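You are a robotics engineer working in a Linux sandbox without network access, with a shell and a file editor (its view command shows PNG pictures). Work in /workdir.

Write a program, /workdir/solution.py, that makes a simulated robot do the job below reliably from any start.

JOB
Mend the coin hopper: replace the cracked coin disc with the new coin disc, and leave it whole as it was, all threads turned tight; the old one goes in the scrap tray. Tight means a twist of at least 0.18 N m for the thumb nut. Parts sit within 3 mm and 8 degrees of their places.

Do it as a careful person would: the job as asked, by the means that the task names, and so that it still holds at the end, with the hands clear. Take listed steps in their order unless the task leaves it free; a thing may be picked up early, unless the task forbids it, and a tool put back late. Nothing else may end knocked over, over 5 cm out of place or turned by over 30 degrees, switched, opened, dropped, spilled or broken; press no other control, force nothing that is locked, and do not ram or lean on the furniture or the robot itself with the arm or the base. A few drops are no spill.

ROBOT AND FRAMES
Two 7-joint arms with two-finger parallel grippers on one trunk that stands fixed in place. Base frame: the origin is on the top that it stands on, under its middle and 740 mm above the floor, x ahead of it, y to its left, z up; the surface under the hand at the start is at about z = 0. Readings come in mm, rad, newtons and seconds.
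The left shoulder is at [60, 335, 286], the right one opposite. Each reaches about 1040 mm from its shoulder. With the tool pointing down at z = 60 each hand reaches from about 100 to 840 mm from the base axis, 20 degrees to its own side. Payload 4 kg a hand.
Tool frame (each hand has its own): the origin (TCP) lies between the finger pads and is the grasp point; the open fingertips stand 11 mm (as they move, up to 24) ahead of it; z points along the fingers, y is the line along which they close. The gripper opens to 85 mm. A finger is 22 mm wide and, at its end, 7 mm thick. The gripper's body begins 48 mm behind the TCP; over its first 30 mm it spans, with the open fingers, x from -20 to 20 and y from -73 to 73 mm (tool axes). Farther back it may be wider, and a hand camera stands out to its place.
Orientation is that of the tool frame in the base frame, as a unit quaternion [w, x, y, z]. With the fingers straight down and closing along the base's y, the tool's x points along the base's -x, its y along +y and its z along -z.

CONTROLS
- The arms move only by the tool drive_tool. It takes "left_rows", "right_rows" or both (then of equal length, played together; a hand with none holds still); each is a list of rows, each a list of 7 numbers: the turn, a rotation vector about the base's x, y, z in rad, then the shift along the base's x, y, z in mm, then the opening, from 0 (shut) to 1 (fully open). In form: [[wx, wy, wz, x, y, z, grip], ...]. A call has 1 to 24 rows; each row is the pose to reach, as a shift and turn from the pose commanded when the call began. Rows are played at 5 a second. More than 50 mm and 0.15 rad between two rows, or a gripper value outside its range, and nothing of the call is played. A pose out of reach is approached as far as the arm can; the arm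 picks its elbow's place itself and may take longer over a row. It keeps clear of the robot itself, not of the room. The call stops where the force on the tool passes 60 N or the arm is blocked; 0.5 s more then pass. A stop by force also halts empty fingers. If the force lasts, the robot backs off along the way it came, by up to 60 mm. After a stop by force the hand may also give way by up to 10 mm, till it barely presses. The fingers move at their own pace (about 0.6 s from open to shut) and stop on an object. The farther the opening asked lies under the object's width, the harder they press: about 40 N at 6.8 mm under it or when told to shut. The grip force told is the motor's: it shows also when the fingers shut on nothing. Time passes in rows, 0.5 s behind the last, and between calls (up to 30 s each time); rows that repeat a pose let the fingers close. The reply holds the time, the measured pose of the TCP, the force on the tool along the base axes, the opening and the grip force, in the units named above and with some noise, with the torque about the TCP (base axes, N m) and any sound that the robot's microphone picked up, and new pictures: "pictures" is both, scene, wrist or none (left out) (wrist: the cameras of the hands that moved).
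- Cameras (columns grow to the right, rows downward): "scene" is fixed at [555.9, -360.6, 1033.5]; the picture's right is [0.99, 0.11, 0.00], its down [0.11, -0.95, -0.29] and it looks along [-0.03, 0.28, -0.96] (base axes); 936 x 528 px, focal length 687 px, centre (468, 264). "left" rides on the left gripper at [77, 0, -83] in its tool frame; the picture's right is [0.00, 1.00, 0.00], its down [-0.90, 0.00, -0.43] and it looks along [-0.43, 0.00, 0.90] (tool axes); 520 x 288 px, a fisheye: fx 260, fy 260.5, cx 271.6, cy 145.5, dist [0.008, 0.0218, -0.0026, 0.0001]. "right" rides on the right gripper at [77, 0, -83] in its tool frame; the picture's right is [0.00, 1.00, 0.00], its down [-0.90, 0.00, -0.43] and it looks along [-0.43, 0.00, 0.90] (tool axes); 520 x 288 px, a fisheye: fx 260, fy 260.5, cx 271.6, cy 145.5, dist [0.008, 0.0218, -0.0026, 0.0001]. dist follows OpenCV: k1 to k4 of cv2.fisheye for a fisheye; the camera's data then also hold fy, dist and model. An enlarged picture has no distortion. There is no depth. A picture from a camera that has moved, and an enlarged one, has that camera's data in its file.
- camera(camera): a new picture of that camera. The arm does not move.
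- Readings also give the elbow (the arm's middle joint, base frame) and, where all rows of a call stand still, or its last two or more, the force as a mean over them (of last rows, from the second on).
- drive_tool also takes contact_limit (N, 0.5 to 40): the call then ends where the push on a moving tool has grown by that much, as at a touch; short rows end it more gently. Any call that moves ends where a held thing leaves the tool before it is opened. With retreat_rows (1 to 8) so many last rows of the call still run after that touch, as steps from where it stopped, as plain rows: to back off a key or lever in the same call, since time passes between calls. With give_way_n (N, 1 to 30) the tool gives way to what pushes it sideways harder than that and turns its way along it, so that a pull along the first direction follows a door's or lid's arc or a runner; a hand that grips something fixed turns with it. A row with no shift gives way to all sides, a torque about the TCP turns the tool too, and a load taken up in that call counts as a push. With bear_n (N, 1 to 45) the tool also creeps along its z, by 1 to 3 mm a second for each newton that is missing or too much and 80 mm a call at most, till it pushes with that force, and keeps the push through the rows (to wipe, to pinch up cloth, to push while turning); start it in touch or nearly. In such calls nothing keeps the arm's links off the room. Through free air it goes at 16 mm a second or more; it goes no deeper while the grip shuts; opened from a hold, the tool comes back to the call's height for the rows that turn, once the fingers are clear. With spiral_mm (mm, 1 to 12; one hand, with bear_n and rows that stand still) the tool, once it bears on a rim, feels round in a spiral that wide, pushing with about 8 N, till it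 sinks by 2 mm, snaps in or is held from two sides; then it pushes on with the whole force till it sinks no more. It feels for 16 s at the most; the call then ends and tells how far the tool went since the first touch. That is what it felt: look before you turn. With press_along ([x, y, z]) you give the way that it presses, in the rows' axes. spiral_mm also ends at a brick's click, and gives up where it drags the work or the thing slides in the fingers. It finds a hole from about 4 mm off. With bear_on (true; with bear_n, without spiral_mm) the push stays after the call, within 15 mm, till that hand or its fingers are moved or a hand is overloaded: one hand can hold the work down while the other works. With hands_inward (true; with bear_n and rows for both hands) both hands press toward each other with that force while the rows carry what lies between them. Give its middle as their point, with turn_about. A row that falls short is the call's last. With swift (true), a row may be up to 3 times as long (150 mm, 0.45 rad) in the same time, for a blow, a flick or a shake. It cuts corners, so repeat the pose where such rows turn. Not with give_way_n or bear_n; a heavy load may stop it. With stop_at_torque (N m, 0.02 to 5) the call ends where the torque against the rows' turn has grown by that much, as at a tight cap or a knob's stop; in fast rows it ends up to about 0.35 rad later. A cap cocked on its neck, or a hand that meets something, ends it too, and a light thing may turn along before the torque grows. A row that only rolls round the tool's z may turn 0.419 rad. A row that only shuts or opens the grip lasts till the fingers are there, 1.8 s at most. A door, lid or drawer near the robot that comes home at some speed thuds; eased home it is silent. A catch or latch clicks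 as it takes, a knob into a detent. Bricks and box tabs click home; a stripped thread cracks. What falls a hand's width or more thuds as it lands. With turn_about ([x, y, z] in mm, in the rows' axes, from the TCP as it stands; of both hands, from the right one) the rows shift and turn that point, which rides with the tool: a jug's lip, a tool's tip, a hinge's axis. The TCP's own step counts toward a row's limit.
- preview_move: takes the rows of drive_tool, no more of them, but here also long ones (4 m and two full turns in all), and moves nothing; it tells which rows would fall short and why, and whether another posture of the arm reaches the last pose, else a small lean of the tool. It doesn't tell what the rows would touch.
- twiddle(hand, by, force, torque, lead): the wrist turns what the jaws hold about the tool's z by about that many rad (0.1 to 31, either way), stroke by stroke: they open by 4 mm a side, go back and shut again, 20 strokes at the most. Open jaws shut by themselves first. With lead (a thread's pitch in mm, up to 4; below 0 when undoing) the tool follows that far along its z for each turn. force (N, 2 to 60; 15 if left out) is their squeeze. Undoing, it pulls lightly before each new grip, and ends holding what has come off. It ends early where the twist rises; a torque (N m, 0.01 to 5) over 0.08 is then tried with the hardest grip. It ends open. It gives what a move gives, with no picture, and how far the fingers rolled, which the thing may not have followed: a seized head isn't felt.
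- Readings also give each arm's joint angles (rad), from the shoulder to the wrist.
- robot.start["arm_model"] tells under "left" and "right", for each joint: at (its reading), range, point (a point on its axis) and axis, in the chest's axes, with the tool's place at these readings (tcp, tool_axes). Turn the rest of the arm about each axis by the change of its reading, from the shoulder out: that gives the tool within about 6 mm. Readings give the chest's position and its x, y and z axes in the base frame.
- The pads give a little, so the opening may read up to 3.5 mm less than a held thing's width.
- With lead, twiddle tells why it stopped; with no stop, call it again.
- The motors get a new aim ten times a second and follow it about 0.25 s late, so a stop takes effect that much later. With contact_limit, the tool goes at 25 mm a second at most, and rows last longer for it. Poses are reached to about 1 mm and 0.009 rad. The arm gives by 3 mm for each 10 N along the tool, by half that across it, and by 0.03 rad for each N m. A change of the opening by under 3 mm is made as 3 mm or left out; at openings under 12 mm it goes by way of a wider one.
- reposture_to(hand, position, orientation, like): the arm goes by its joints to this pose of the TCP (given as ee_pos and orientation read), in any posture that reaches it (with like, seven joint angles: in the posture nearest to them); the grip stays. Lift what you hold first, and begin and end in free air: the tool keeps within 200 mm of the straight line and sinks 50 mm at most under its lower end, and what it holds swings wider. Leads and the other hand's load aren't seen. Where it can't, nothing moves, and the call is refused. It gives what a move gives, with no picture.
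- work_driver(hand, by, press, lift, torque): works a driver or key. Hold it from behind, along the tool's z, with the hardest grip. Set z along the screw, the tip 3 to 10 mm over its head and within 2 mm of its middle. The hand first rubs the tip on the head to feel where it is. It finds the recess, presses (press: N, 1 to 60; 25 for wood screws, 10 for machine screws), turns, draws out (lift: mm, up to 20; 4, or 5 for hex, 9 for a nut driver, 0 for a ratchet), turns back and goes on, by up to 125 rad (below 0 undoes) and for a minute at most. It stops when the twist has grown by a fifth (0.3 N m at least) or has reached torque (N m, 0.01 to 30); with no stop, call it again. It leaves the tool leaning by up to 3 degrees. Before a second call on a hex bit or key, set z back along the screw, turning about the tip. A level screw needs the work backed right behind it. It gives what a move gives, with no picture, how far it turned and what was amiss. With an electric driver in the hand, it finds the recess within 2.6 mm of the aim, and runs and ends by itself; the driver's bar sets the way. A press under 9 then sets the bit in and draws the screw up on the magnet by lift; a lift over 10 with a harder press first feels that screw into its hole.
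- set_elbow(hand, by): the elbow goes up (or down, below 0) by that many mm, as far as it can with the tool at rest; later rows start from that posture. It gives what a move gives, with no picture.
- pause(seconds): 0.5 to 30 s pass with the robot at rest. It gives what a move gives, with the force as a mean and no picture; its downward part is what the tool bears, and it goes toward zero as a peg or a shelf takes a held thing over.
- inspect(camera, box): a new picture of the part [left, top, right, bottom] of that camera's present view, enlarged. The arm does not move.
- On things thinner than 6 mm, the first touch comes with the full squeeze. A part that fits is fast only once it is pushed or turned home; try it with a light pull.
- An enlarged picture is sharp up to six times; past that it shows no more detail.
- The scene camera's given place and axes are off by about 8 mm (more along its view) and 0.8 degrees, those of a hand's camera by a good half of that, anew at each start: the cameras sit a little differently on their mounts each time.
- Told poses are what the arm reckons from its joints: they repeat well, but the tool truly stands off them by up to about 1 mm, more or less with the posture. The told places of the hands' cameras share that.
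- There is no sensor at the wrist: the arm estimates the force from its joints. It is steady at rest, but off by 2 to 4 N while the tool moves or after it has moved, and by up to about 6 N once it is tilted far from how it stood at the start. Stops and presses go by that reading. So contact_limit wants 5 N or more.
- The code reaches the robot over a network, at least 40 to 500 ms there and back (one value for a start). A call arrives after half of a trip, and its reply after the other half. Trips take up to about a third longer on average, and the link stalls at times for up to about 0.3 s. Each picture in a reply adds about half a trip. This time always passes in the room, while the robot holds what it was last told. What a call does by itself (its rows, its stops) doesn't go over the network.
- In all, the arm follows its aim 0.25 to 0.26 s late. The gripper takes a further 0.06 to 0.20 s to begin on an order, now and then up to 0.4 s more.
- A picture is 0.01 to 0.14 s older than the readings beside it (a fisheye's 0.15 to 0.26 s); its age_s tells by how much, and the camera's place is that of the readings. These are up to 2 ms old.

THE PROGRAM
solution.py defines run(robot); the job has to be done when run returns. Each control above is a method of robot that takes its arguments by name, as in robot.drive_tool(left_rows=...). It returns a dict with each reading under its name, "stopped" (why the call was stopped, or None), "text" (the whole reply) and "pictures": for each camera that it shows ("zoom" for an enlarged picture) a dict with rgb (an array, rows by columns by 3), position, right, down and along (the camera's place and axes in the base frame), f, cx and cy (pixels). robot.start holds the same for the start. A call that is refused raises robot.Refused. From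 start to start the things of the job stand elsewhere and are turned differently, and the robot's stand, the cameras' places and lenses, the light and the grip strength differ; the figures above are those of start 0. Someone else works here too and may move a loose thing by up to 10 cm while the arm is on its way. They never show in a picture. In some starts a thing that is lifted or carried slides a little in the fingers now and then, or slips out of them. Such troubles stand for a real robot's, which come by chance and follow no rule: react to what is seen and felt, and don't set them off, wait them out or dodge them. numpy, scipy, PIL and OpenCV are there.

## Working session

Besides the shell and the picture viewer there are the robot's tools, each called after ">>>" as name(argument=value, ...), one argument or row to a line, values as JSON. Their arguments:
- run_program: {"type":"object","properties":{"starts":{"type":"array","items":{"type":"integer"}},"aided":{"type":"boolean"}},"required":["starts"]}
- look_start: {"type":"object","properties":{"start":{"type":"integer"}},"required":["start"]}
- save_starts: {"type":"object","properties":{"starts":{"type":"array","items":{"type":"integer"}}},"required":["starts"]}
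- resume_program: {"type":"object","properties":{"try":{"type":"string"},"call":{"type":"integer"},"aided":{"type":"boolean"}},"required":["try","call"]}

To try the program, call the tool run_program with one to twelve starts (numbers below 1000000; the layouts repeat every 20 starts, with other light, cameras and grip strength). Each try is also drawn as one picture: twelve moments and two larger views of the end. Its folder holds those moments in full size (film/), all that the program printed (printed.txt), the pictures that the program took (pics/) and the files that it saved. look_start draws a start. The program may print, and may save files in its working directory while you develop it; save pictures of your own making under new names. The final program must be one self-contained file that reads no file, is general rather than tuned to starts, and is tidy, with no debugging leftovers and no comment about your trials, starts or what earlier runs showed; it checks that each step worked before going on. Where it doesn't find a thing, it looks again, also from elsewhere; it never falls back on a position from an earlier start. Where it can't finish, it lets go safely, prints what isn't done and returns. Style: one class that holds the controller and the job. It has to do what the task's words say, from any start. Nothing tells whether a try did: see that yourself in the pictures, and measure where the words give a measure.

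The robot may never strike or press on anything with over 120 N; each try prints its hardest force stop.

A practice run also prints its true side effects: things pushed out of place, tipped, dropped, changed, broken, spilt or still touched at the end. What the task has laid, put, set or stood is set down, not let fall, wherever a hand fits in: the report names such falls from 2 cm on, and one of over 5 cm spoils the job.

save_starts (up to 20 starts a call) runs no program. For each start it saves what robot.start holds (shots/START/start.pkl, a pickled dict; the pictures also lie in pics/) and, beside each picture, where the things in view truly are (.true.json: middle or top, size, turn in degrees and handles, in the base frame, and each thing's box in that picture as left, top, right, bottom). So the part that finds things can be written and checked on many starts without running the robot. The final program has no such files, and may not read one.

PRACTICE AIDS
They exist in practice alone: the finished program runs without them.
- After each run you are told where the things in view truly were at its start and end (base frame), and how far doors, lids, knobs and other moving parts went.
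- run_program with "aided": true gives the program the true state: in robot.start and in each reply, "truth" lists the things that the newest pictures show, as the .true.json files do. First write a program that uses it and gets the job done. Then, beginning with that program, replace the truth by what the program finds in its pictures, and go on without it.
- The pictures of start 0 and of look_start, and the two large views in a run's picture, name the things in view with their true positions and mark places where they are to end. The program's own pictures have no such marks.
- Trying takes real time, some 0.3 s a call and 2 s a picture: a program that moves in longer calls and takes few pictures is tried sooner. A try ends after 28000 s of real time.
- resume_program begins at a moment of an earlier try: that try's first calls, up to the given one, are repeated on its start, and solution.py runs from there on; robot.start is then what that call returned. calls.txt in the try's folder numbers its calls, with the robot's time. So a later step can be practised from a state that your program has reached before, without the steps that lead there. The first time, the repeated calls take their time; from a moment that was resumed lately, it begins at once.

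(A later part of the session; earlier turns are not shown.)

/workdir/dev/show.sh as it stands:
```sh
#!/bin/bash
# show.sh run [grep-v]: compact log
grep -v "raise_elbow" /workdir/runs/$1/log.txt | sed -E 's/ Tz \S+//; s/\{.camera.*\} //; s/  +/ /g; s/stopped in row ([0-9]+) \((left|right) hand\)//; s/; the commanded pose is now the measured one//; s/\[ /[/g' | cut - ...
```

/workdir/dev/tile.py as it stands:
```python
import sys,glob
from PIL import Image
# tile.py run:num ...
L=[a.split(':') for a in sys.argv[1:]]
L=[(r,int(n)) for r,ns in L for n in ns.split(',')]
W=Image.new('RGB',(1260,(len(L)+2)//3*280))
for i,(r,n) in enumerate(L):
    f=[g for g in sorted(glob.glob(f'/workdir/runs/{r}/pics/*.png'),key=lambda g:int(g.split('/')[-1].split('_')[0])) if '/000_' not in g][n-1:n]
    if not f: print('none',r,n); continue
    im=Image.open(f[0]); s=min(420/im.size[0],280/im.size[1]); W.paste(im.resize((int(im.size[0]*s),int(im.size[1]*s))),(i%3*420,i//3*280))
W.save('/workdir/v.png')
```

```bash
cd /workdir && f() { W=200 bash dev/show.sh $1 | sed -E 's/travel\/take_route\///; s/ j\S+ e \[[^]]*\]//'; }; f 053_start322 | grep -B6 -A200 "slipped" | grep -v follow | cut -c1-170 | head -60; echo; f 053_start346 | awk '/slipped/{f=1} /Done/{f=0} f' | grep -E "SIGHT|CAL|>>>|set_jaws|HOLD" | cut -c1-170; echo;  f 053_start327 | grep -B8 -A8 "aren't on" | cut -c1-170
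```

```text
95 280s r unscrew/holds_fast/slide 1 [311.4 -19.6 92.6] r1.60 l0.00 sw0.80 F [-0.1, 2.1, -1.8] w 26.9 g 36.3 
96 284s r unseat/unscrew/swing_back 12 [311.9 -20.5 91.4] r-1.61 l0.01 sw-0.39 F [0.2, 0.4, -2.1] w 34.7 g 0.0 
97 288s r unseat/unscrew/stroke 10 [311.9 -20.1 92.5] r1.60 l0.01 sw0.80 F [-2.6, 2.0, -1.0] w 26.9 g 36.2 
98 289s r unscrew/holds_fast/slide 3 {'contact_limit': 9} [312.1 -21.3 98.5] r1.60 l0.01 sw0.80 F [-0.2, 1.0, -3.1] w 26.9 g 37.1 
99 290s r unseat/unscrew/slide 1 [312.4 -20.5 112.3] r1.60 l0.00 sw0.79 F [-0.5, -0.3, -1.7] w 26.9 g 36.9 
>>> Trouble: the second thumb nut slipped out of the fingers.
101 294s r _run_code/recover/set_jaws 1 [312.4 -20.9 139.9] r1.60 l0.01 sw0.79 F [0.7, 0.2, -2.2] w 34.7 g 0.0 
102 296s r _run_code/recover/slide 2 {'contact_limit': 40} [312.4 -20.9 165.5] r1.60 l0.00 sw0.79 F [-0.7, -0.4, -4.8] w 34.7 g 0.0 
103 inspect find_on_hopper/sight/zoom pic 16
 SIGHT second thumb nut share 0.22/0.62 cpu 0.3 NONE
104 inspect find_on_hopper/sight/zoom pic 17
 SIGHT second thumb nut share 0.24/0.62 cpu 0.3 NONE
105 camera recover/find/picture pic 18
106 inspect spot/sight/zoom pic 19
 SIGHT second thumb nut share 0.79/0.89 cpu 7.1 [344.6 -38.5 74.1] 142.9 lean 179.3 err [0.7 -0.6 -1.4] yaw 0.0 tilt 180
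107 camera recover/find/picture pic 20
112 camera recover/find/picture pic 21
113 inspect spot/sight/zoom pic 22
 SIGHT second thumb nut share 0.58/0.62 cpu 7.0 NONE
>>> Done: take off the second thumb nut.
115 inspect measure/sight/zoom pic 23
 SIGHT bowl share 0.89/0.62 cpu 0.7 [401.2 -20.4 54. ] 0.2 lean 0.0 err [0.2 -0.4 0. ] yaw 0.2 tilt 0
116 330s r take/descend/slide 2 [401. -68.8 142.9] r-0.66 l0.00 sw0.00 F [-1.5, 0.7, -2.6] w 22.2 g 0.1 
117 332s r descend/lower/slide 7 {'contact_limit': 8} [401.1 -69.5 114.6] r-0.66 l0.00 sw0.00 F [-0.4, 1.1, -1.5] w 22.2 g 0.1 
118 334s r unseat/take/set_jaws 1 [401.1 -69. 115.1] r-0.66 l0.00 sw0.01 F [-0.7, 1.3, -1.4] w 4.7 g 34.9 
119 336s r take/lift_off/slide 5 [401.3 -69. 132.9] r-0.66 l0.00 sw0.00 F [-0.6, 0.8, -4.3] w 4.7 g 34.7 
120 337s r take/lift_off/slide 3 [401.3 -69. 173.7] r-0.66 l0.00 sw0.00 F [-0.3, -1.1, -3.2] w 4.7 g 34.2 
121 inspect lift_off/check_hold/zoom pic 24
 HOLD bowl share 0.81/0.60 [0.3 -47.7 60.5] lean 0.5 err [0.6 -0.3 1. ] yaw -0.6 tilt 0
125 inspect set_down/check_hold/zoom pic 25
 HOLD bowl share 0.85/0.60 [0. -48. 60.9] lean 0.0 err [-0.3 -0.2 0.6] yaw 0.1 tilt 0
126 346s r set_aside/set_down/slide 2 {'contact_limit': 9} [388.3 -258.4 69.6] r-0.48 l0.00 sw-0.04 F [-1.3, 1.5, -2.9] w 4.7 g 34.3 
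127 348s r set_down/lower/slide 4 {'contact_limit': 6} [388. -258.2 60.8] r-0.48 l0.00 sw-0.04 F [-0.8, -0.1, -1.9] w 4.7 g 34.3 STOP : the force on the tool changed by a
128 350s r set_down/release/set_jaws 1 [388. -258.2 60.7] r-0.48 l0.00 sw-0.04 F [-0.8, -0.1, -2.5] w 21.8 g 0.0 
129 352s r set_down/release/slide 5 [387.9 -258.8 106.3] r-0.48 l0.00 sw-0.04 F [-0.8, -0.3, -3.0] w 21.8 g 0.1 
130 inspect measure/sight/zoom pic 26
 SIGHT bowl share 0.89/0.62 cpu 0.8 [399.7 -211.4 0. ] -14.9 lean 0.0 err [-0.3 0.6 0. ] yaw 0.1 tilt 0
137 inspect measure/sight/zoom pic 27
 SIGHT second thumb nut share 0.56/1.20 cpu 7.3 NONE
138 camera take/find/picture pic 28
139 inspect spot/sight/zoom pic 29
 SIGHT second thumb nut share 0.82/1.18 cpu 7.6 [339.1 -212.7 21.3] 142.9 lean 179.7 err [-0.9 1.4 -0.2] yaw 0.0 tilt 180
>>> Done: take off the bowl.
144 inspect measure/sight/zoom pic 30
 SIGHT spindle cap share 0.97/0.82 cpu 0.2 [399.9 -19.9 80. ] -0.1 lean 0.0 err [-0.1 0.1 0.5] yaw 0.0 tilt 0
145 394s r take/descend/slide 2 [399.9 -19.8 134.2] r0.04 l0.00 sw0.02 F [-0.1, -0.6, -1.4] w 34.7 g 0.0 
146 397s r descend/lower/slide 7 {'contact_limit': 8} [399.5 -20.5 107.1] r0.04 l0.00 sw0.02 F [-0.8, 0.0, -1.3] w 34.7 g 0.1 
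147 398s r unseat/take/set_jaws 1 [399.7 -20.3 107.6] r0.03 l0.00 sw0.02 F [-0.6, 0.9, -1.4] w 21.4 g 36.7 
148 400s r take/lift_off/slide 5 [400.4 -20. 125.7] r0.04 l0.00 sw0.02 F [-1.0, 0.5, -1.5] w 21.4 g 36.4 heard: pop
 HEARD 'pop'
149 401s r take/lift_off/slide 1 [400.5 -20. 133.3] r0.04 l0.00 sw0.02 F [0.3, 0.2, -1.6] w 21.4 g 36.6 
150 inspect lift_off/check_hold/zoom pic 31
 HOLD spindle cap share 0.99/0.70 [0.4 -0. 27.9] lean 0.5 err [-0.3 0.2 -0.1] yaw 0.0 tilt 0
153 inspect set_down/check_hold/zoom pic 32
 HOLD spindle cap share 0.98/0.70 [0.4 -0. 27.9] lean 0.2 err [-0.5 -0.1 -0.3] yaw 0.0 tilt 0
154 409s r set_aside/set_down/slide 2 {'contact_limit': 9} [567.5 -260.1 36.8] r0.00 l0.01 sw-0.10 F [0.4, -0.3, -1.0] w 21.4 g 36.6 
155 411s r set_down/lower/slide 4 {'contact_limit': 6} [567.7 -260.3 27.7] r0.00 l0.01 sw-0.10 F [-0.9, -0.4, -0.5] w 21.4 g 36.7 STOP : the force on the tool changed by 
156 412s r set_down/release/set_jaws 1 [567.8 -260.3 27.7] r0.00 l0.01 sw-0.10 F [-0.8, -0.3, -0.9] w 34.7 g 0.1 
157 414s r set_down/release/slide 5 [567.5 -260.6 72.8] r-0.01 l0.01 sw-0.10 F [-1.6, 0.5, -1.8] w 34.7 g 0.1 
158 inspect measure/sight/zoom pic 33

>>> Trouble: the spindle cap slipped out of the fingers.
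328 624s r _run_code/recover/set_jaws 1 [373.2 -47.3 248.9] r0.15 l0.00 sw0.04 F [-0.7, 0.6, -0.3] w 34.8 g 0.0 
 SIGHT spindle cap share 0.89/0.98 cpu 5.3 [421.1 -55.2 9.8] -98.6 lean 90.3 err [0.3 0.3 -1.2] yaw 0.0 tilt 90
 SIGHT spindle cap share 0.77/0.99 cpu 0.3 [420.2 -51.6 6.6] -99.1 lean 89.2 err [-0.6 3.9 -4.3] yaw -0.0 tilt 90
 SIGHT spindle cap share 0.87/0.98 cpu 0.3 [426.2 -55.8 14.7] -99.0 lean 90.3 err [5.3 -0.3 3.7] yaw -0.0 tilt 90
 SIGHT spindle cap share 0.82/1.02 cpu 0.3 [419.7 -58.4 12.3] -97.7 lean 88.3 err [-1.1 -2.8 1.5] yaw -0.0 tilt 90
 SIGHT spindle cap share 0.84/1.03 cpu 0.3 [420.3 -56.3 13.7] -97.7 lean 90.0 err [-0.5 -0.8 2.7] yaw 0.0 tilt 90
>>> Trouble: the views of the spindle cap are too few or don't agree.
 SIGHT spindle cap share 0.83/1.03 cpu 0.3 [420.9 -55.1 11. ] -97.7 lean 90.4 err [0.1 0.4 -0. ] yaw 0.0 tilt 90
 SIGHT spindle cap share 0.87/1.02 cpu 0.3 [422.3 -60. 12.2] -97.6 lean 89.9 err [1.5 -4.4 1.2] yaw 0.0 tilt 90
 SIGHT spindle cap share 0.95/0.97 cpu 0.3 [420.3 -54.9 10.8] -98.2 lean 89.6 err [-0.6 0.6 -0.1] yaw -0.0 tilt 90
 SIGHT spindle cap share 0.79/1.02 cpu 0.3 [420.6 -55.9 12.1] -97.9 lean 90.5 err [-0.2 -0.4 1. ] yaw -0.0 tilt 90
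 CAL [0.4 3.2 1. ] [-0.4 0.4 -0.4] [420.8 -55.4 11.1] err [0. 0. 0.] yaw -0.0 tilt 90
 SIGHT spindle cap share 0.94/0.55 cpu 6.4 [420.5 -56. 11.4] -97.5 lean 90.0 err [-0.3 -0.5 0.4] yaw -0.0 tilt 90
373 718s l bring_near/take/set_jaws 1 [394.3 -66.7 26.6] r-1.88 l0.79 sw-0.22 F [-0.3, 2.0, -2.2] w 21.5 g 36.5 
 HOLD spindle cap share 0.98/0.71 [-9.4 -0.8 31.1] lean 0.3 err [-0.5 -0.7 0.7] yaw 0.0 tilt 0
381 734s l set_down/release/set_jaws 1 [245. -46.9 29.2] r-2.42 l0.78 sw-0.17 F [-1.1, -2.8, 0.2] w 34.8 g 0.0 
 SIGHT spindle cap share 1.00/0.81 cpu 0.2 [230.9 -41.6 -0. ] -142.6 lean 0.0 err [-0.1 -0.6 -0.5] yaw 0.0 tilt 0
 SIGHT spindle cap share 0.99/0.82 cpu 0.2 [230.8 -40.8 -0. ] -142.6 lean 0.0 err [-0.2 0.2 -0.5] yaw 0.0 tilt 0
396 766s r fetch/take/set_jaws 1 [230.5 -40.5 26.9] r0.12 l0.00 sw0.09 F [0.1, 0.8, -2.8] w 21.5 g 35.4 
 HOLD spindle cap share 0.98/0.71 [-0.3 -0.2 27.4] lean 0.2 err [-0.5 -0.4 -1.2] yaw -0.0 tilt 0
408 782s r slide_on/release/set_jaws 1 [230. 150.3 107.7] r0.86 l0.00 sw0.19 F [1.8, 0.9, 0.6] w 34.8 g 0.1 
410 785s r slide_on/snap_home/set_jaws 1 [230.2 149.8 153. ] r0.86 l0.00 sw0.20 F [0.7, 1.8, -1.5] w 0.0 g 29.1 
415 792s r slide_on/snap_home/set_jaws 1 [230.5 149.8 142.2] r0.86 l0.00 sw0.20 F [1.5, -0.4, -0.9] w 34.8 g 0.1 
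 SIGHT spindle cap share 0.99/0.82 cpu 0.2 [230.2 149.9 79.2] -89.8 lean 0.1 err [0.2 -0.1 -0.3] yaw -0.0 tilt 0

 SIGHT new coin disc share 0.82/0.91 cpu 0.3 [180. 0.3 45.4] -89.8 lean 0.2 err [0. 0.3 -1.1] yaw 0.2 tilt 0
>>> Done: fit the new coin disc.
338 600s l follow 6 [324.9 -23.9 71.9] r-0.00 l0.00 sw-0.15 F [-0.8, 0.4, 0.5] w 36.0 g 0.0 
339 inspect measure/sight/zoom pic 52
 SIGHT stirrer share 0.92/0.85 cpu 0.4 [324.4 -24. 0. ] -53.4 lean 0.0 err [-0.6 -0. 0. ] yaw 0.6 tilt 0
340 602s l take/descend/slide 2 [324. -24. 54.7] r-0.00 l0.01 sw-0.15 F [0.1, -0.1, 1.7] w 36.0 g 0.1 
341 604s l descend/lower/slide 7 {'contact_limit': 8} [324.6 -23.9 26.6] r0.01 l0.00 sw-0.14 F [0.5, 0.3, 2.1] w 36.0 g 0.0 
342 605s l fetch/take/set_jaws 1 [324.7 -23.9 26.5] r0.01 l0.00 sw-0.14 F [0.4, 0.5, 2.0] w 0.0 g 34.0 
>>> Trouble: the fingers aren't on the stirrer as they should be.
343 606s l _run_code/recover/set_jaws 1 [324.7 -23.9 26.5] r0.01 l0.00 sw-0.14 F [0.4, 0.4, 2.0] w 34.7 g 0.0 
344 609s l _run_code/recover/slide 4 {'contact_limit': 40} [325. -24.3 86.4] r0.01 l0.00 sw-0.15 F [0.5, -0.4, 0.9] w 34.7 g 0.0 
345 610s l follow 3 [324.9 -24.1 72.2] r0.01 l0.00 sw-0.15 F [0.2, -0.1, -0.1] w 34.7 g 0.1 
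346 inspect measure/sight/zoom pic 53
 SIGHT stirrer share 0.03/0.85 cpu 0.4 NONE
347 camera take/find/picture pic 54
348 inspect spot/sight/zoom pic 55
 SIGHT stirrer share 0.52/0.08 cpu 7.5 NONE
```

```bash
cd /workdir && cat dev/t_grips.py; cat dev/exer.py | head -60; sed -n 68,115p src/10_geometry.py; python3 dev/tile.py 053_start322:18,19,22,27,29,28
```

```text
__name__='x'
exec(open('/workdir/dev/mock.py').read())
import io,contextlib,collections
class Stop(Exception): pass
res=collections.defaultdict(list); bad=[]
for n in eval(sys.argv[1]):
    R=Mock(n); R.check=False; J=Sim(R)
    def mover(title):
        if title.startswith('fit the spindle'): raise Stop
    R.mover=mover
    with contextlib.redirect_stdout(io.StringIO()):
        try: J.run()
        except Stop: pass
    T=J.things; rng=np.random.default_rng(n); J.withdraw()
    for k in range(18):
        part=(T.first_nut,T.second_nut,T.first_nut,T.second_nut,T.first_nut,T.cap)[k%6]; home=part.pose
        u=np.clip(rng.uniform(-.3,1.3),0,1); p=(home[:3,3]*u+part.seat[:3,3]*(1-u))*(1,1,0)
        lean=(0,TURN/4,TURN/2)[k//6]; sol=J.solids([part]); a=rng.uniform(0,TURN); d=np.array([math.cos(a),math.sin(a),0]); r=part.shape.radius
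        while distance(sol,p+(0,0,12))<r: p=p+d
        for _ in range(int(rng.exponential(90 if k//6==1 else 45))):
            if distance(sol,p+d+(0,0,12))<r or not len(J.on_bench(carry(inv(T.hopper.pose),p)[None],10)): break
            p=p+d
        P=frame(p,a+rng.normal(0,.5))@motion([0,0,0,lean,0,0])@frame((0,0,-part.shape.height/2)); P=raised(P,-lowest(part.shape,P))
        part.pose=P; arm,g=J.choose_grip(part,J.arms.values(),TILTS,()); res[k//6].append(arm is not None)
        if arm is None: bad.append(f"{n%20}{part.kind[0]}{k//6}{carry(inv(T.hopper.pose),p)[:2].round().astype(int).tolist()}{min((t for t in vars(T).values() if t is not part),key=lambda t:distance(bulk_of(t),p+(0,0,12))).kind[:4]}{distance(sol,p+(0,0,12))-r:.0f}".replace(' ',''))
        part.pose=home
print({k:(sum(v),len(v)) for k,v in res.items()},*bad)

# ======================= EXERCISE (experiments only) =======================
_resting = resting; _force = [None]
def resting(part, hold):
    if _force[0] is None: return _resting(part, hold)
    pose = frame(-(DOWN @ hold)[:3, 3]) @ DOWN @ hold; lean = _force[0]
    pose = swung(pose, math.cos(lean) * UP + math.sin(lean) * unit(pose[:3, 2] * (1, 1, 0)))
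    return raised(pose, -lowest(part.shape, pose))
_attempt = HopperRepair.attempt
def attempt(self, title, step, arguments):
    _attempt(self, title, step, arguments)
    if title in ('take off the first thumb nut', 'take off the spindle cap'):
        part = arguments[0]; q = TURN / 8
        for tilts, lean in (((q, -q), 2 * q), ((RESCUE,), None), ((3 * q, -3 * q), 4 * q), (tuple(np.radians([160, -160])), None)):
            def one():
                _force[0] = None
                arm = self.take(part, [self.main], tilts)
                L('>>> EXER', part.name, np.degrees(tilts), lean, arm and arm.width, math.degrees(lean_of(part.pose)))
                if arm:
                    _force[0] = lean
                    try: self.set_aside(arm, arm)
                    finally: _force[0] = None
            _attempt(self, 'exercise', one, ())
HopperRepair.attempt = attempt
def wrap(angle, period=TURN):
    return (angle + period / 2) % period - period / 2


def unit(vectors):
    return vectors / (norm(vectors, axis=-1, keepdims=True) + 1e-9)


def grid(reach, step):
    """Level offsets on a square grid, up to a radius."""
    ticks = np.arange(-(reach // step), reach // step + 1) * step
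    points = np.stack(np.meshgrid(ticks, ticks, [0.0]), -1).reshape(-1, 3)
    return points[norm(points, axis=1) <= reach + step / 2]


def block(pose, low, high, round_by=0.0):
    """A box with rounded edges; with no width it is a rod or a ball."""
    low, high = np.array(low, float), np.array(high, float)
    return Record(inverse=inv(pose @ frame((low + high) / 2)), half=(high - low) / 2,
                  radius=round_by, drum=False)


def drum(pose, radius, low, high):
    """A cylinder along the z of a pose."""
    return Record(inverse=inv(pose @ frame((0, 0, (low + high) / 2))),
                  half=np.array([radius, (high - low) / 2]), radius=0.0, drum=True)


def rod(start, end, radius):
    along = np.subtract(end, start)
    return block(swung(frame(start), along), (0, 0, 0), (0, 0, norm(along)), radius)


def distance(solids, points):
    """Signed distance from points to the nearest of the solids."""
    least = np.full(points.shape[:-1], 1e3)
    for solid in solids:
        local = np.abs(carry(solid.inverse, points))
        if solid.drum:
            local = np.stack([np.hypot(local[..., 0], local[..., 1]), local[..., 2]], -1)
        over = local - solid.half
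        away = norm(np.maximum(over, 0), axis=-1) + np.minimum(over.max(-1), 0)
        least = np.minimum(least, away - solid.radius)
    return least


def placed(solid, pose):
    return Record(**{**vars(solid), "inverse": solid.inverse @ inv(pose)})
```

View /workdir/v.png

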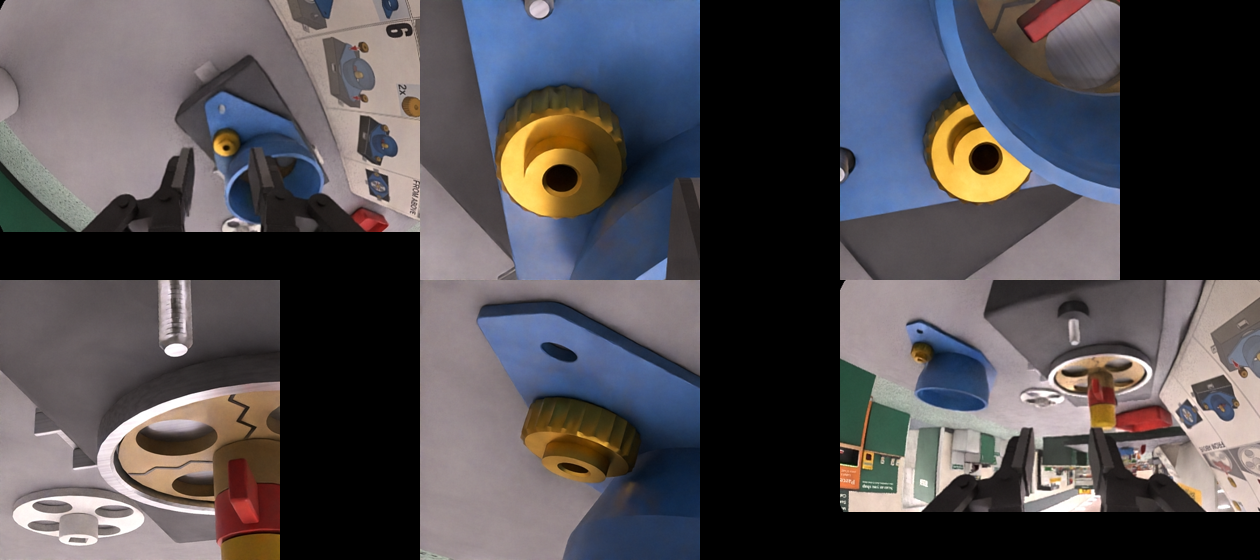

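```bash
cd /workdir && ls && wc -l src/*.py && ls dev && cat dev/build.sh
```

```text
__pycache__
dev
exp
final_051.py
lay.py
m0.png
m1.png
m12.png
m16.png
m4.png
m8.png
pics
runs
shots
solution.py
src
src_bak_027
src_bak_033
src_bak_035
src_bak_037
src_bak_038
src_bak_041
src_bak_043
src_bak_049
src_bak_050
src_bak_051
start0
v.png
   46 src/00_head.py
  115 src/10_geometry.py
  255 src/20_shapes.py
  287 src/30_vision.py
  162 src/40_arm.py
 1040 src/50_job.py
 1905 total
build.sh
dims.py
dl.py
draw_track.py
drops.py
drops2.py
ed.py
exer.py
hop_poses.pkl
mock.py
mockall.sh
mont.py
ov.py
probe.py
seated.py
shares.py
sheet.py
show.sh
t1.py
t10.py
t11.py
t12.py
t13.py
t14.py
t15.py
t16.py
t2.py
t3.py
t4.py
t5.py
t6.py
t7.py
t8.py
t9.py
t_grips.py
t_hsv.py
t_lying.py
t_normal.py
t_spin.py
t_track.py
t_tray.py
t_tray2.py
t_tumble.py
t_yel.py
tail.py
tile.py
tw.py
x.sh
xlib.py
#!/bin/bash
# build.sh [tail.py ...] -> solution.py
cd /workdir; cat src/[0-8]*.py "$@" > solution.py; python3 -m py_compile solution.py && wc -l solution.py
```

```bash
cd /workdir && cat src/00_head.py src/10_geometry.py src/20_shapes.py
```

```text
"""Mend the coin hopper: replace its cracked coin disc and put it together again.

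Things are found by fitting models of their edges to pictures. One arm does all work on the
hopper, after calibrating its hand camera there; the other is parked, and helps only with a disc
or tray that the first can't reach. Lengths are in mm, angles in rad and poses are 4x4 matrices.

A step that goes amiss raises InterruptedError and is tried again once the hand is free and every
part is accounted for. RuntimeError ends the job.
"""
import math
from types import SimpleNamespace as Record

import cv2
import numpy as np
from numpy.linalg import inv, norm
from scipy.optimize import least_squares
from scipy.spatial.transform import Rotation

TURN = 2 * math.pi
UP = np.array([0.0, 0.0, 1.0])
ORIGIN = np.eye(4)

# The hopper's x runs through both studs, its y towards the leaflet and the wall behind it.
BODY, STUD = np.array([108, 58, 46]), 88
SEAT = {"disc": 46, "stirrer": 65, "cap": 80, "bowl": 54, "nut": 58}
PIN_TOP, STUD_TOP, TRAY_FLOOR = 92, 70, 4
PITCH, THREAD_TURNS, TIGHT = 1.0, 6, 0.18
BENCH = np.array([[-630, -380], [630, 450]])
PAGE_LEAN = math.radians(60)

# The arms.
SHOULDER = {"left": (60, 335, 286), "right": (60, -335, 286)}
UPPER_ARM, FOREARM, HAND = 421, 314, 310
FINGERTIP, FULL_OPENING = 24, 85
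DOWN = np.diag([1.0, -1.0, -1.0, 1.0])
HOVER, PARKED = 45, 400
RESCUE = TURN / 2
TILTS = (0, *np.radians(np.outer([12, 22, 31, 40, 45, 90, 135, 160], [1, -1])).flat, RESCUE)

# How far a fit may shift and turn a thing: on the table, about level, seen roughly, or fallen.
LYING = (4, 4, 1, 0.004, 0.004, 0.1)
LOOSE = (4, 4, 4, 0.02, 0.02, 0.1)
ROUGH = (4, 4, 15, 0.02, 0.02, 0.1)
TUMBLED = (8, 8, 8, 0.15, 0.15, 0.1)
# The share of its edges that a picture has to bear out for a find to be beyond doubt.
SURE = 0.8


# ---------------------------------------------------------------- geometry

def frame(position=(0, 0, 0), yaw=0.0):
    """A 4x4 pose, turned about z."""
    return motion([*position, 0, 0, yaw])


def motion(step):
    """A 4x4 pose from a shift and a rotation vector."""
    pose = np.eye(4)
    pose[:3, 3] = step[:3]
    pose[:3, :3] = Rotation.from_rotvec(step[3:]).as_matrix()
    return pose


def carry(pose, points):
    return np.asarray(points, float) @ pose[:3, :3].T + pose[:3, 3]


def shifted(pose, shift):
    return frame(shift) @ pose


def raised(pose, height):
    return shifted(pose, (0, 0, height))


def backed(tool, length):
    """A tool pose drawn back along the fingers."""
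    return tool @ frame(-length * UP)


def turn_between(start, end):
    return Rotation.from_matrix(end[:3, :3] @ start[:3, :3].T).as_rotvec()


def gap(first, second):
    return norm(first[:3, 3] - second[:3, 3])


def alike(poses, pose, within):
    """Which of some poses are near a pose and turned much like it."""
    unlike = np.abs(poses - pose)
    return (unlike[:, :3, 3].max(1) < within) & (unlike[:, :3, :3].max((1, 2)) < 0.8)


def yaw_of(pose):
    return math.atan2(pose[1, 0] - pose[0, 1], pose[0, 0] + pose[1, 1])


def lean_of(pose):
    return math.acos(np.clip(pose[2, 2], -1, 1))


def swung(pose, axis):
    """A pose turned by the least that lays its z along an axis."""
    across = np.cross(pose[:3, 2], axis)
    turn = unit(across) * math.atan2(norm(across), pose[:3, 2] @ axis)
    return motion([*pose[:3, 3], *turn]) @ frame(-pose[:3, 3]) @ pose


def lies_flat(pose):
    return lean_of(pose) < 0.06 and pose[2, 3] < TRAY_FLOOR + 3


def wrap(angle, period=TURN):
    return (angle + period / 2) % period - period / 2


def unit(vectors):
    return vectors / (norm(vectors, axis=-1, keepdims=True) + 1e-9)


def grid(reach, step):
    """Level offsets on a square grid, up to a radius."""
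    ticks = np.arange(-(reach // step), reach // step + 1) * step
    points = np.stack(np.meshgrid(ticks, ticks, [0.0]), -1).reshape(-1, 3)
    return points[norm(points, axis=1) <= reach + step / 2]


def block(pose, low, high, round_by=0.0):
    """A box with rounded edges; with no width it is a rod or a ball."""
    low, high = np.array(low, float), np.array(high, float)
    return Record(inverse=inv(pose @ frame((low + high) / 2)), half=(high - low) / 2,
                  radius=round_by, drum=False)


def drum(pose, radius, low, high):
    """A cylinder along the z of a pose."""
    return Record(inverse=inv(pose @ frame((0, 0, (low + high) / 2))),
                  half=np.array([radius, (high - low) / 2]), radius=0.0, drum=True)


def rod(start, end, radius):
    along = np.subtract(end, start)
    return block(swung(frame(start), along), (0, 0, 0), (0, 0, norm(along)), radius)


def distance(solids, points):
    """Signed distance from points to the nearest of the solids."""
    least = np.full(points.shape[:-1], 1e3)
    for solid in solids:
        local = np.abs(carry(solid.inverse, points))
        if solid.drum:
            local = np.stack([np.hypot(local[..., 0], local[..., 1]), local[..., 2]], -1)
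        over = local - solid.half
        away = norm(np.maximum(over, 0), axis=-1) + np.minimum(over.max(-1), 0)
        least = np.minimum(least, away - solid.radius)
    return least


def placed(solid, pose):
    return Record(**{**vars(solid), "inverse": solid.inverse @ inv(pose)})


# ---------------------------------------------------------------- shapes
# An edge is a row: a point, its tangent, the way that its wall faces (x and y), and whether its
# level face looks up or down (z). It shows where one of the two does; if it has neither, always.
# A part's origin is the middle of its underside.

def ring(radius, height, centre=(0, 0), wall=0, face=0, spacing=1.5):
    angles = np.linspace(0, TURN, max(24, int(TURN * radius / spacing)), endpoint=False)
    out = np.column_stack([np.cos(angles), np.sin(angles), 0 * angles])
    return np.hstack([out * radius + [*centre, height], np.cross(UP, out),
                      out * wall + UP * (face or -abs(wall))])


def line(start, end, wall=0, face=0, spacing=1.5):
    along = np.subtract(end, start)
    count = max(3, int(norm(along) / spacing))
    points = start + along * (np.arange(count)[:, None] + 1) / (count + 1)
    rest = np.r_[unit(along), np.cross(unit(along), UP) * wall + UP * (face or -abs(wall))]
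    return np.hstack([points, np.tile(rest, (count, 1))])


def square(half, height, part=1.0, **style):
    side = line((half, -half * part, height), (half, half * part, height), **style)
    return repeated(side, 4)


def repeated(edges, times):
    """Edges copied round the z axis."""
    turns = [frame(yaw=TURN * k / times)[:3, :3] for k in range(times)]
    return np.vstack([(edges.reshape(-1, 3) @ turn.T).reshape(-1, 9) for turn in turns])


def moved(edges, shift):
    return edges + np.r_[shift, np.zeros(6)]


def mirrored(edges):
    return np.vstack([edges, edges * np.tile([1, -1, 1], 3)])


def nut_shape():
    edges = [ring(13.07, 17, spacing=1), ring(3.25, 17, spacing=0.6),
             ring(13, 5, wall=1, spacing=1), ring(7.8, 0, wall=1, spacing=0.8),
             ring(3.25, 0.5, face=-1)]
    solids = [drum(ORIGIN, 14.2, 5.8, 16.2), drum(ORIGIN, 7.9, 0.4, 5)]
    return Record(edges=np.vstack(edges), solids=solids, colour="yellow", period=0,
                  radius=14, height=17, step=1.5, tint=0.2)


def cap_shape():
    edges = [ring(11, 16, spacing=1), ring(8, 19, spacing=1), ring(11, 0, spacing=1)]
    return Record(edges=np.vstack(edges), solids=[drum(ORIGIN, 11, 0, 16), drum(ORIGIN, 8, 0, 19)],
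                  colour="yellow", period=0, radius=11, height=19, step=1.5, tint=0.2)


def stirrer_shape():
    flank = [line((13, 2.45, 11.7), (30, 2.45, 11.7), spacing=0.9),
             line((30, 2.45, 0.1), (13, 2.45, 0.1), wall=1, spacing=0.9),
             line((30.8, 2.45, 0), (30.8, 2.45, 11.7), spacing=2)]
    tip = line((31, -2, 11.5), (31, 2, 11.5), spacing=0.5)
    blade = np.vstack([mirrored(np.vstack(flank)), tip])
    edges = [ring(12, 14, spacing=1), ring(12, 0, wall=1, spacing=1), repeated(blade, 2),
             square(5.58, 14, face=1, spacing=0.9), square(5.58, 0, face=-1, spacing=0.9)]
    solids = [drum(ORIGIN, 12, 0, 14), block(ORIGIN, (-31, -2.4, 0), (31, 2.4, 11.7))]
    return Record(edges=np.vstack(edges), solids=solids, colour="red", period=TURN / 2,
                  radius=31, height=14, step=1.5, tint=0.15, postures=(0, TURN / 4, -TURN / 4))


def disc_shape(colour):
    edges = [ring(12, 19, face=1)]
    for face, plate, hub in ((1, 5, 19), (-1, 0, 0)):
        edges += [square(5.58, hub, face=face, spacing=0.9)]
        for wall in (0, 1):
            edges += [ring(41.5, plate, wall=wall, face=face, spacing=4),
                      repeated(ring(11.9, plate, (19, 19), wall=-wall, face=face, spacing=3), 4)]
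    return Record(edges=np.vstack(edges), solids=[drum(ORIGIN, 12, 0, 19)], colour=colour,
                  period=TURN / 4, radius=42, height=19, step=2.5, tint=0.25,
                  postures=(0, TURN / 2))


def bowl_shape():
    ear = [mirrored(line((32, 48.95, 3.5), (99, 12.75, 3.5), spacing=2)),
           line((102, -8, 3.5), (102, 8, 3.5)), line((-28, 50.3, 3.5), (28, 50.3, 3.5), spacing=3),
           ring(4.3, 3.5, (88, 0), spacing=1)]
    edges = [ring(50.42, 54, spacing=3), ring(46.85, 54, spacing=3), repeated(np.vstack(ear), 2)]
    wall = [block(frame(yaw=yaw), (44, -12.5, 6), (48.5, 12.5, 53))
            for yaw in np.arange(12) * TURN / 12]
    return Record(edges=np.vstack(edges), solids=wall, colour="blue", period=TURN / 2,
                  radius=103, height=54, step=3, tint=0.3, postures=(0,))


def hopper_shape():
    """The whole hopper, as it looks with bowl and nuts on."""
    bowl, nut = bowl_shape(), nut_shape()
    nuts = repeated(moved(nut.edges[nut.edges[:, 2] == nut.height][::2], (STUD, 0, SEAT["nut"])), 2)
    edges = [moved(bowl.edges, (0, 0, SEAT["bowl"])), nuts,
             moved(cap_shape().edges[::2], (0, 0, SEAT["cap"]))]
    solids = [placed(solid, frame((0, 0, SEAT["bowl"]))) for solid in bowl.solids] \
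        + [drum(frame((x, 0, SEAT["nut"])), 13, 0, 17) for x in (-STUD, STUD)]
    return Record(edges=np.vstack(edges), solids=solids, colour="blue", period=TURN / 2,
                  radius=110, height=108, step=3, tint=0.3)


def tray_shape():
    """The tray is of one colour, so the outer edge of its rim shows only on the far sides."""
    corner = ring(10, 35.5, (51.8, 51.8), spacing=1)
    edges = [square(61.8, 35.5, 0.84, wall=-1, spacing=3), square(59.2, 35.5, 0.85, spacing=6),
             square(61, 0, 0.84, wall=1, spacing=5), repeated(corner[1:len(corner) // 4], 4)]
    return Record(edges=np.vstack(edges), solids=[], colour="red", period=TURN / 4,
                  radius=88, height=35, step=3, tint=0.25)


def leaflet_shape():
    """The outline and ruling of the leaflet's page, which leans back from its front foot."""
    strokes = [((x, 0), (x, 304)) for x in (-210, 210)] \
        + [((x, 8), (x, 277)) for x in (-101, 0, 101)] \
        + [((-210, y), (210, y)) for y in (0, 304)] + [((-202, 143.5), (202, 143.5))] \
        + [((113, y), (188, y)) for y in (50.5, 89.7)] \
        + [((x, 50), (x, 90)) for x in (113.3, 188.3)] \
        + [((-101, 218), (0, 189)), ((0, 210), (101, 181.5)), ((101, 200.5), (202, 172))]
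    edges = np.vstack([line((*a, 0), (*b, 0), spacing=9) for a, b in strokes])
    edges = carry(motion([0, 0, 0, PAGE_LEAN, 0, 0]), edges.reshape(-1, 3)).reshape(-1, 9)
    return Record(edges=edges, solids=[], colour=None, period=TURN, radius=260, height=265, step=5)


def make_things():
    """The things of the job.

    bulk is the room that one takes. The rest tells how it is gripped: the height of the
    fingertips over its underside, the jaws' opening round it and on it, and how far off its middle.
    A part that has fallen over may be rescued with other grips, by the rim or by the faces. A disc
    or the stirrer is then let go at a lean from which it tips onto its underside.
    """
    def thing(name, kind, shape, bulk, tips=0, opening=0, width=0, aside=0, rescue=None):
        return Record(name=name, kind=kind, shape=shape, bulk=bulk, tips=tips, aside=aside,
                      jaws=(opening, width), opening=opening, width=width, rescue=rescue, tried=[],
                      pose=None, seat=None, seated=False, fitted=False, lost=False,
                      seen_by=None, sureness=0)

    def by_faces(height, back, lean):
        grips = [backed(motion([0, 0, height / 2, roll, 0, 0]), back)
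                 for roll in (TURN / 4, -TURN / 4)]
        return Record(grips=grips, jaws=(height + 11, height), lean=lean)

    def nut(name):
        return thing(name, "nut", nut_shape(), [drum(ORIGIN, 14, 0, 17)], 3.8, 35, 27,
                     rescue=by_faces(17, 18, TURN / 4))

    def disc(name, colour):
        bulk = [drum(ORIGIN, 42, 0, 5), drum(ORIGIN, 12, 0, 19)]
        by_rim = frame(2.5 * UP) @ DOWN @ motion([0, 0, 0, 0, -2.27, 0]) @ frame(-5 * UP)
        return thing(name, "disc", disc_shape(colour), bulk, 7, 36, 24,
                     rescue=Record(grips=[by_rim], jaws=(FULL_OPENING, 82), lean=1.31))

    stirrer = stirrer_shape()
    page = motion([0, 0, 0, PAGE_LEAN, 0, 0])
    return Record(
        hopper=thing("hopper", "hopper", hopper_shape(),
                     [block(ORIGIN, BODY * (-1, -1, 0), BODY), drum(ORIGIN, 7, 0, PIN_TOP),
                      drum(ORIGIN, 48, 0, 52), block(ORIGIN, (-128, -13, 0), (128, 13, 10)),
                      block(ORIGIN, (-22, -70, 0), (22, 70, 40))]
                     + [drum(frame((x, 0, 0)), 4, 0, STUD_TOP) for x in (-STUD, STUD)]),
        leaflet=thing("leaflet", "leaflet", leaflet_shape(),
                      [block(page, (-212, 0, -4), (212, 307, 2)),
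                       block(ORIGIN, (-212, 0, 0), (212, 195, 3))]),
        tray=thing("scrap tray", "tray", tray_shape(),
                   [block(frame(yaw=yaw), (59, -63, 0), (63, 63, 35))
                    for yaw in np.arange(4) * TURN / 4]),
        new=disc("new coin disc", "white"), old=disc("cracked coin disc", "tan"),
        stirrer=thing("stirrer", "stirrer", stirrer, stirrer.solids, 3, 36, 24,
                      rescue=by_faces(14, 26, 0.89)),
        cap=thing("spindle cap", "cap", cap_shape(), [drum(ORIGIN, 11, 0, 19)], 3, 35, 22,
                  rescue=by_faces(19, 19, TURN / 4)),
        bowl=thing("bowl", "bowl", bowl_shape(),
                   [drum(ORIGIN, 51, 0, 54), block(ORIGIN, (-102, -16, 0), (102, 16, 4)),
                    block(ORIGIN, (-72, -40, 0), (72, 40, 4))], 37, 22, 5, 48.6),
        first_nut=nut("first thumb nut"), second_nut=nut("second thumb nut"))


def bulk_of(thing):
    """The room that a thing takes on the bench, if its place is known."""
    if thing.pose is None or thing.lost:
        return []
    return [placed(solid, thing.pose) for solid in thing.bulk]


def grip_on(part, spin, tilt, side=1):
    """A tool pose in a part's axes.

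    Tilted, the pads' lower corners take the grip. From one to three eighths of a turn, the
    fingertips also stay off the table while the part lies on its side.
    """
    sine, cosine, middle = math.sin(tilt), math.cos(tilt), part.shape.height / 2
    tips, past = np.sign(cosine) * (part.tips + 11 * abs(sine) - middle), 9.5 * sine
    if abs(cosine) < 0.72:
        tips, past = 3 * cosine, np.sign(sine) * min(8, part.jaws[1] / 2 - 1.5 - 11 * abs(cosine))
    return frame((0, 0, middle + tips), spin) @ DOWN @ frame((past, side * part.aside, 0)) \
        @ motion([0, 0, 0, 0, tilt, 0]) @ frame((0, 0, -FINGERTIP))


def jaws_for(part, tilt):
    return (part.rescue if part.rescue and tilt == RESCUE else part).jaws


def grips_from_above(part, pose, tilt, askew=False):
    """All grips of one tilt that come from above and end over what a part at a pose lies on.

    The grips for a rescue count as the most tilted.
    """
    spins = math.atan2(pose[2, 1], pose[2, 0] + 1e-3) + np.arange(24) * TURN / 24
    if tilt == RESCUE:
        rescues = part.rescue.grips if part.rescue and lean_of(pose) > 1.2 else ()
        grips = [frame(yaw=spin) @ grip for spin in spins for grip in rescues]
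    else:
        if part.shape.period == TURN / 2:
            spins = np.add.outer((0, TURN / 2), (0, -0.5, 0.5) if askew else 0).ravel()
        grips = [grip_on(part, spin, tilt, side) for spin in spins
                 for side in ((1, -1) if part.aside else (1,))
                 if abs(tilt) < 0.75 or not part.shape.period]
    grips, opening = np.reshape(grips, (-1, 4, 4)), jaws_for(part, tilt)[0]
    rises = (pose @ grips)[:, 2]
    tips = rises[:, 2:] @ (fingertip(opening), 1) - np.abs(rises[:, :2]) @ (11, opening / 2 + 7)
    return grips[(rises[:, 2] < -0.62) & (tips > lowest(part.shape, pose))]


def lowest(shape, pose):
    return min(pose[2, 3], carry(pose, shape.edges[:, :3])[:, 2].min())


def resting(part, hold):
    """How a hand that isn't turned lays its part down: as near upright as its grip allows."""
    pose = frame(-(DOWN @ hold)[:3, 3]) @ DOWN @ hold
    lean = 0 if pose[2, 2] > 0.55 or not part.rescue else part.rescue.lean
    if pose[2, 2] < -0.87:
        lean = TURN / 2
    pose = swung(pose, math.cos(lean) * UP + math.sin(lean) * unit(pose[:3, 2] * (1, 1, 0)))
    return raised(pose, -lowest(part.shape, pose))


def outline(part):
    """Points round a part, in its own axes."""
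    if part.kind == "bowl":
        ears = [(x, y, 0) for x in (-102, 102) for y in (-11, 11)] \
            + [(x, y, 0) for x in (-66, 66) for y in (-31, 0, 31)]
        return np.vstack([*(ring(51, z, spacing=20)[::2, :3] for z in (0, 54)), ears])
    if part.kind == "stirrer":
        return np.vstack([ring(12, 0)[::6, :3], [(x, 0, 2) for x in (-31, -20, 20, 31)]])
    points = ring(part.shape.radius, 0, spacing=20)[::2, :3]
    return np.vstack([points, points[::2] / 2, [(0, 0, 0)]])


def crowding(room):
    """The cost of laying a part down with so little room round it."""
    return np.where(room > 18, (np.maximum(0, 60 - room) / 12) ** 2, np.inf)
```

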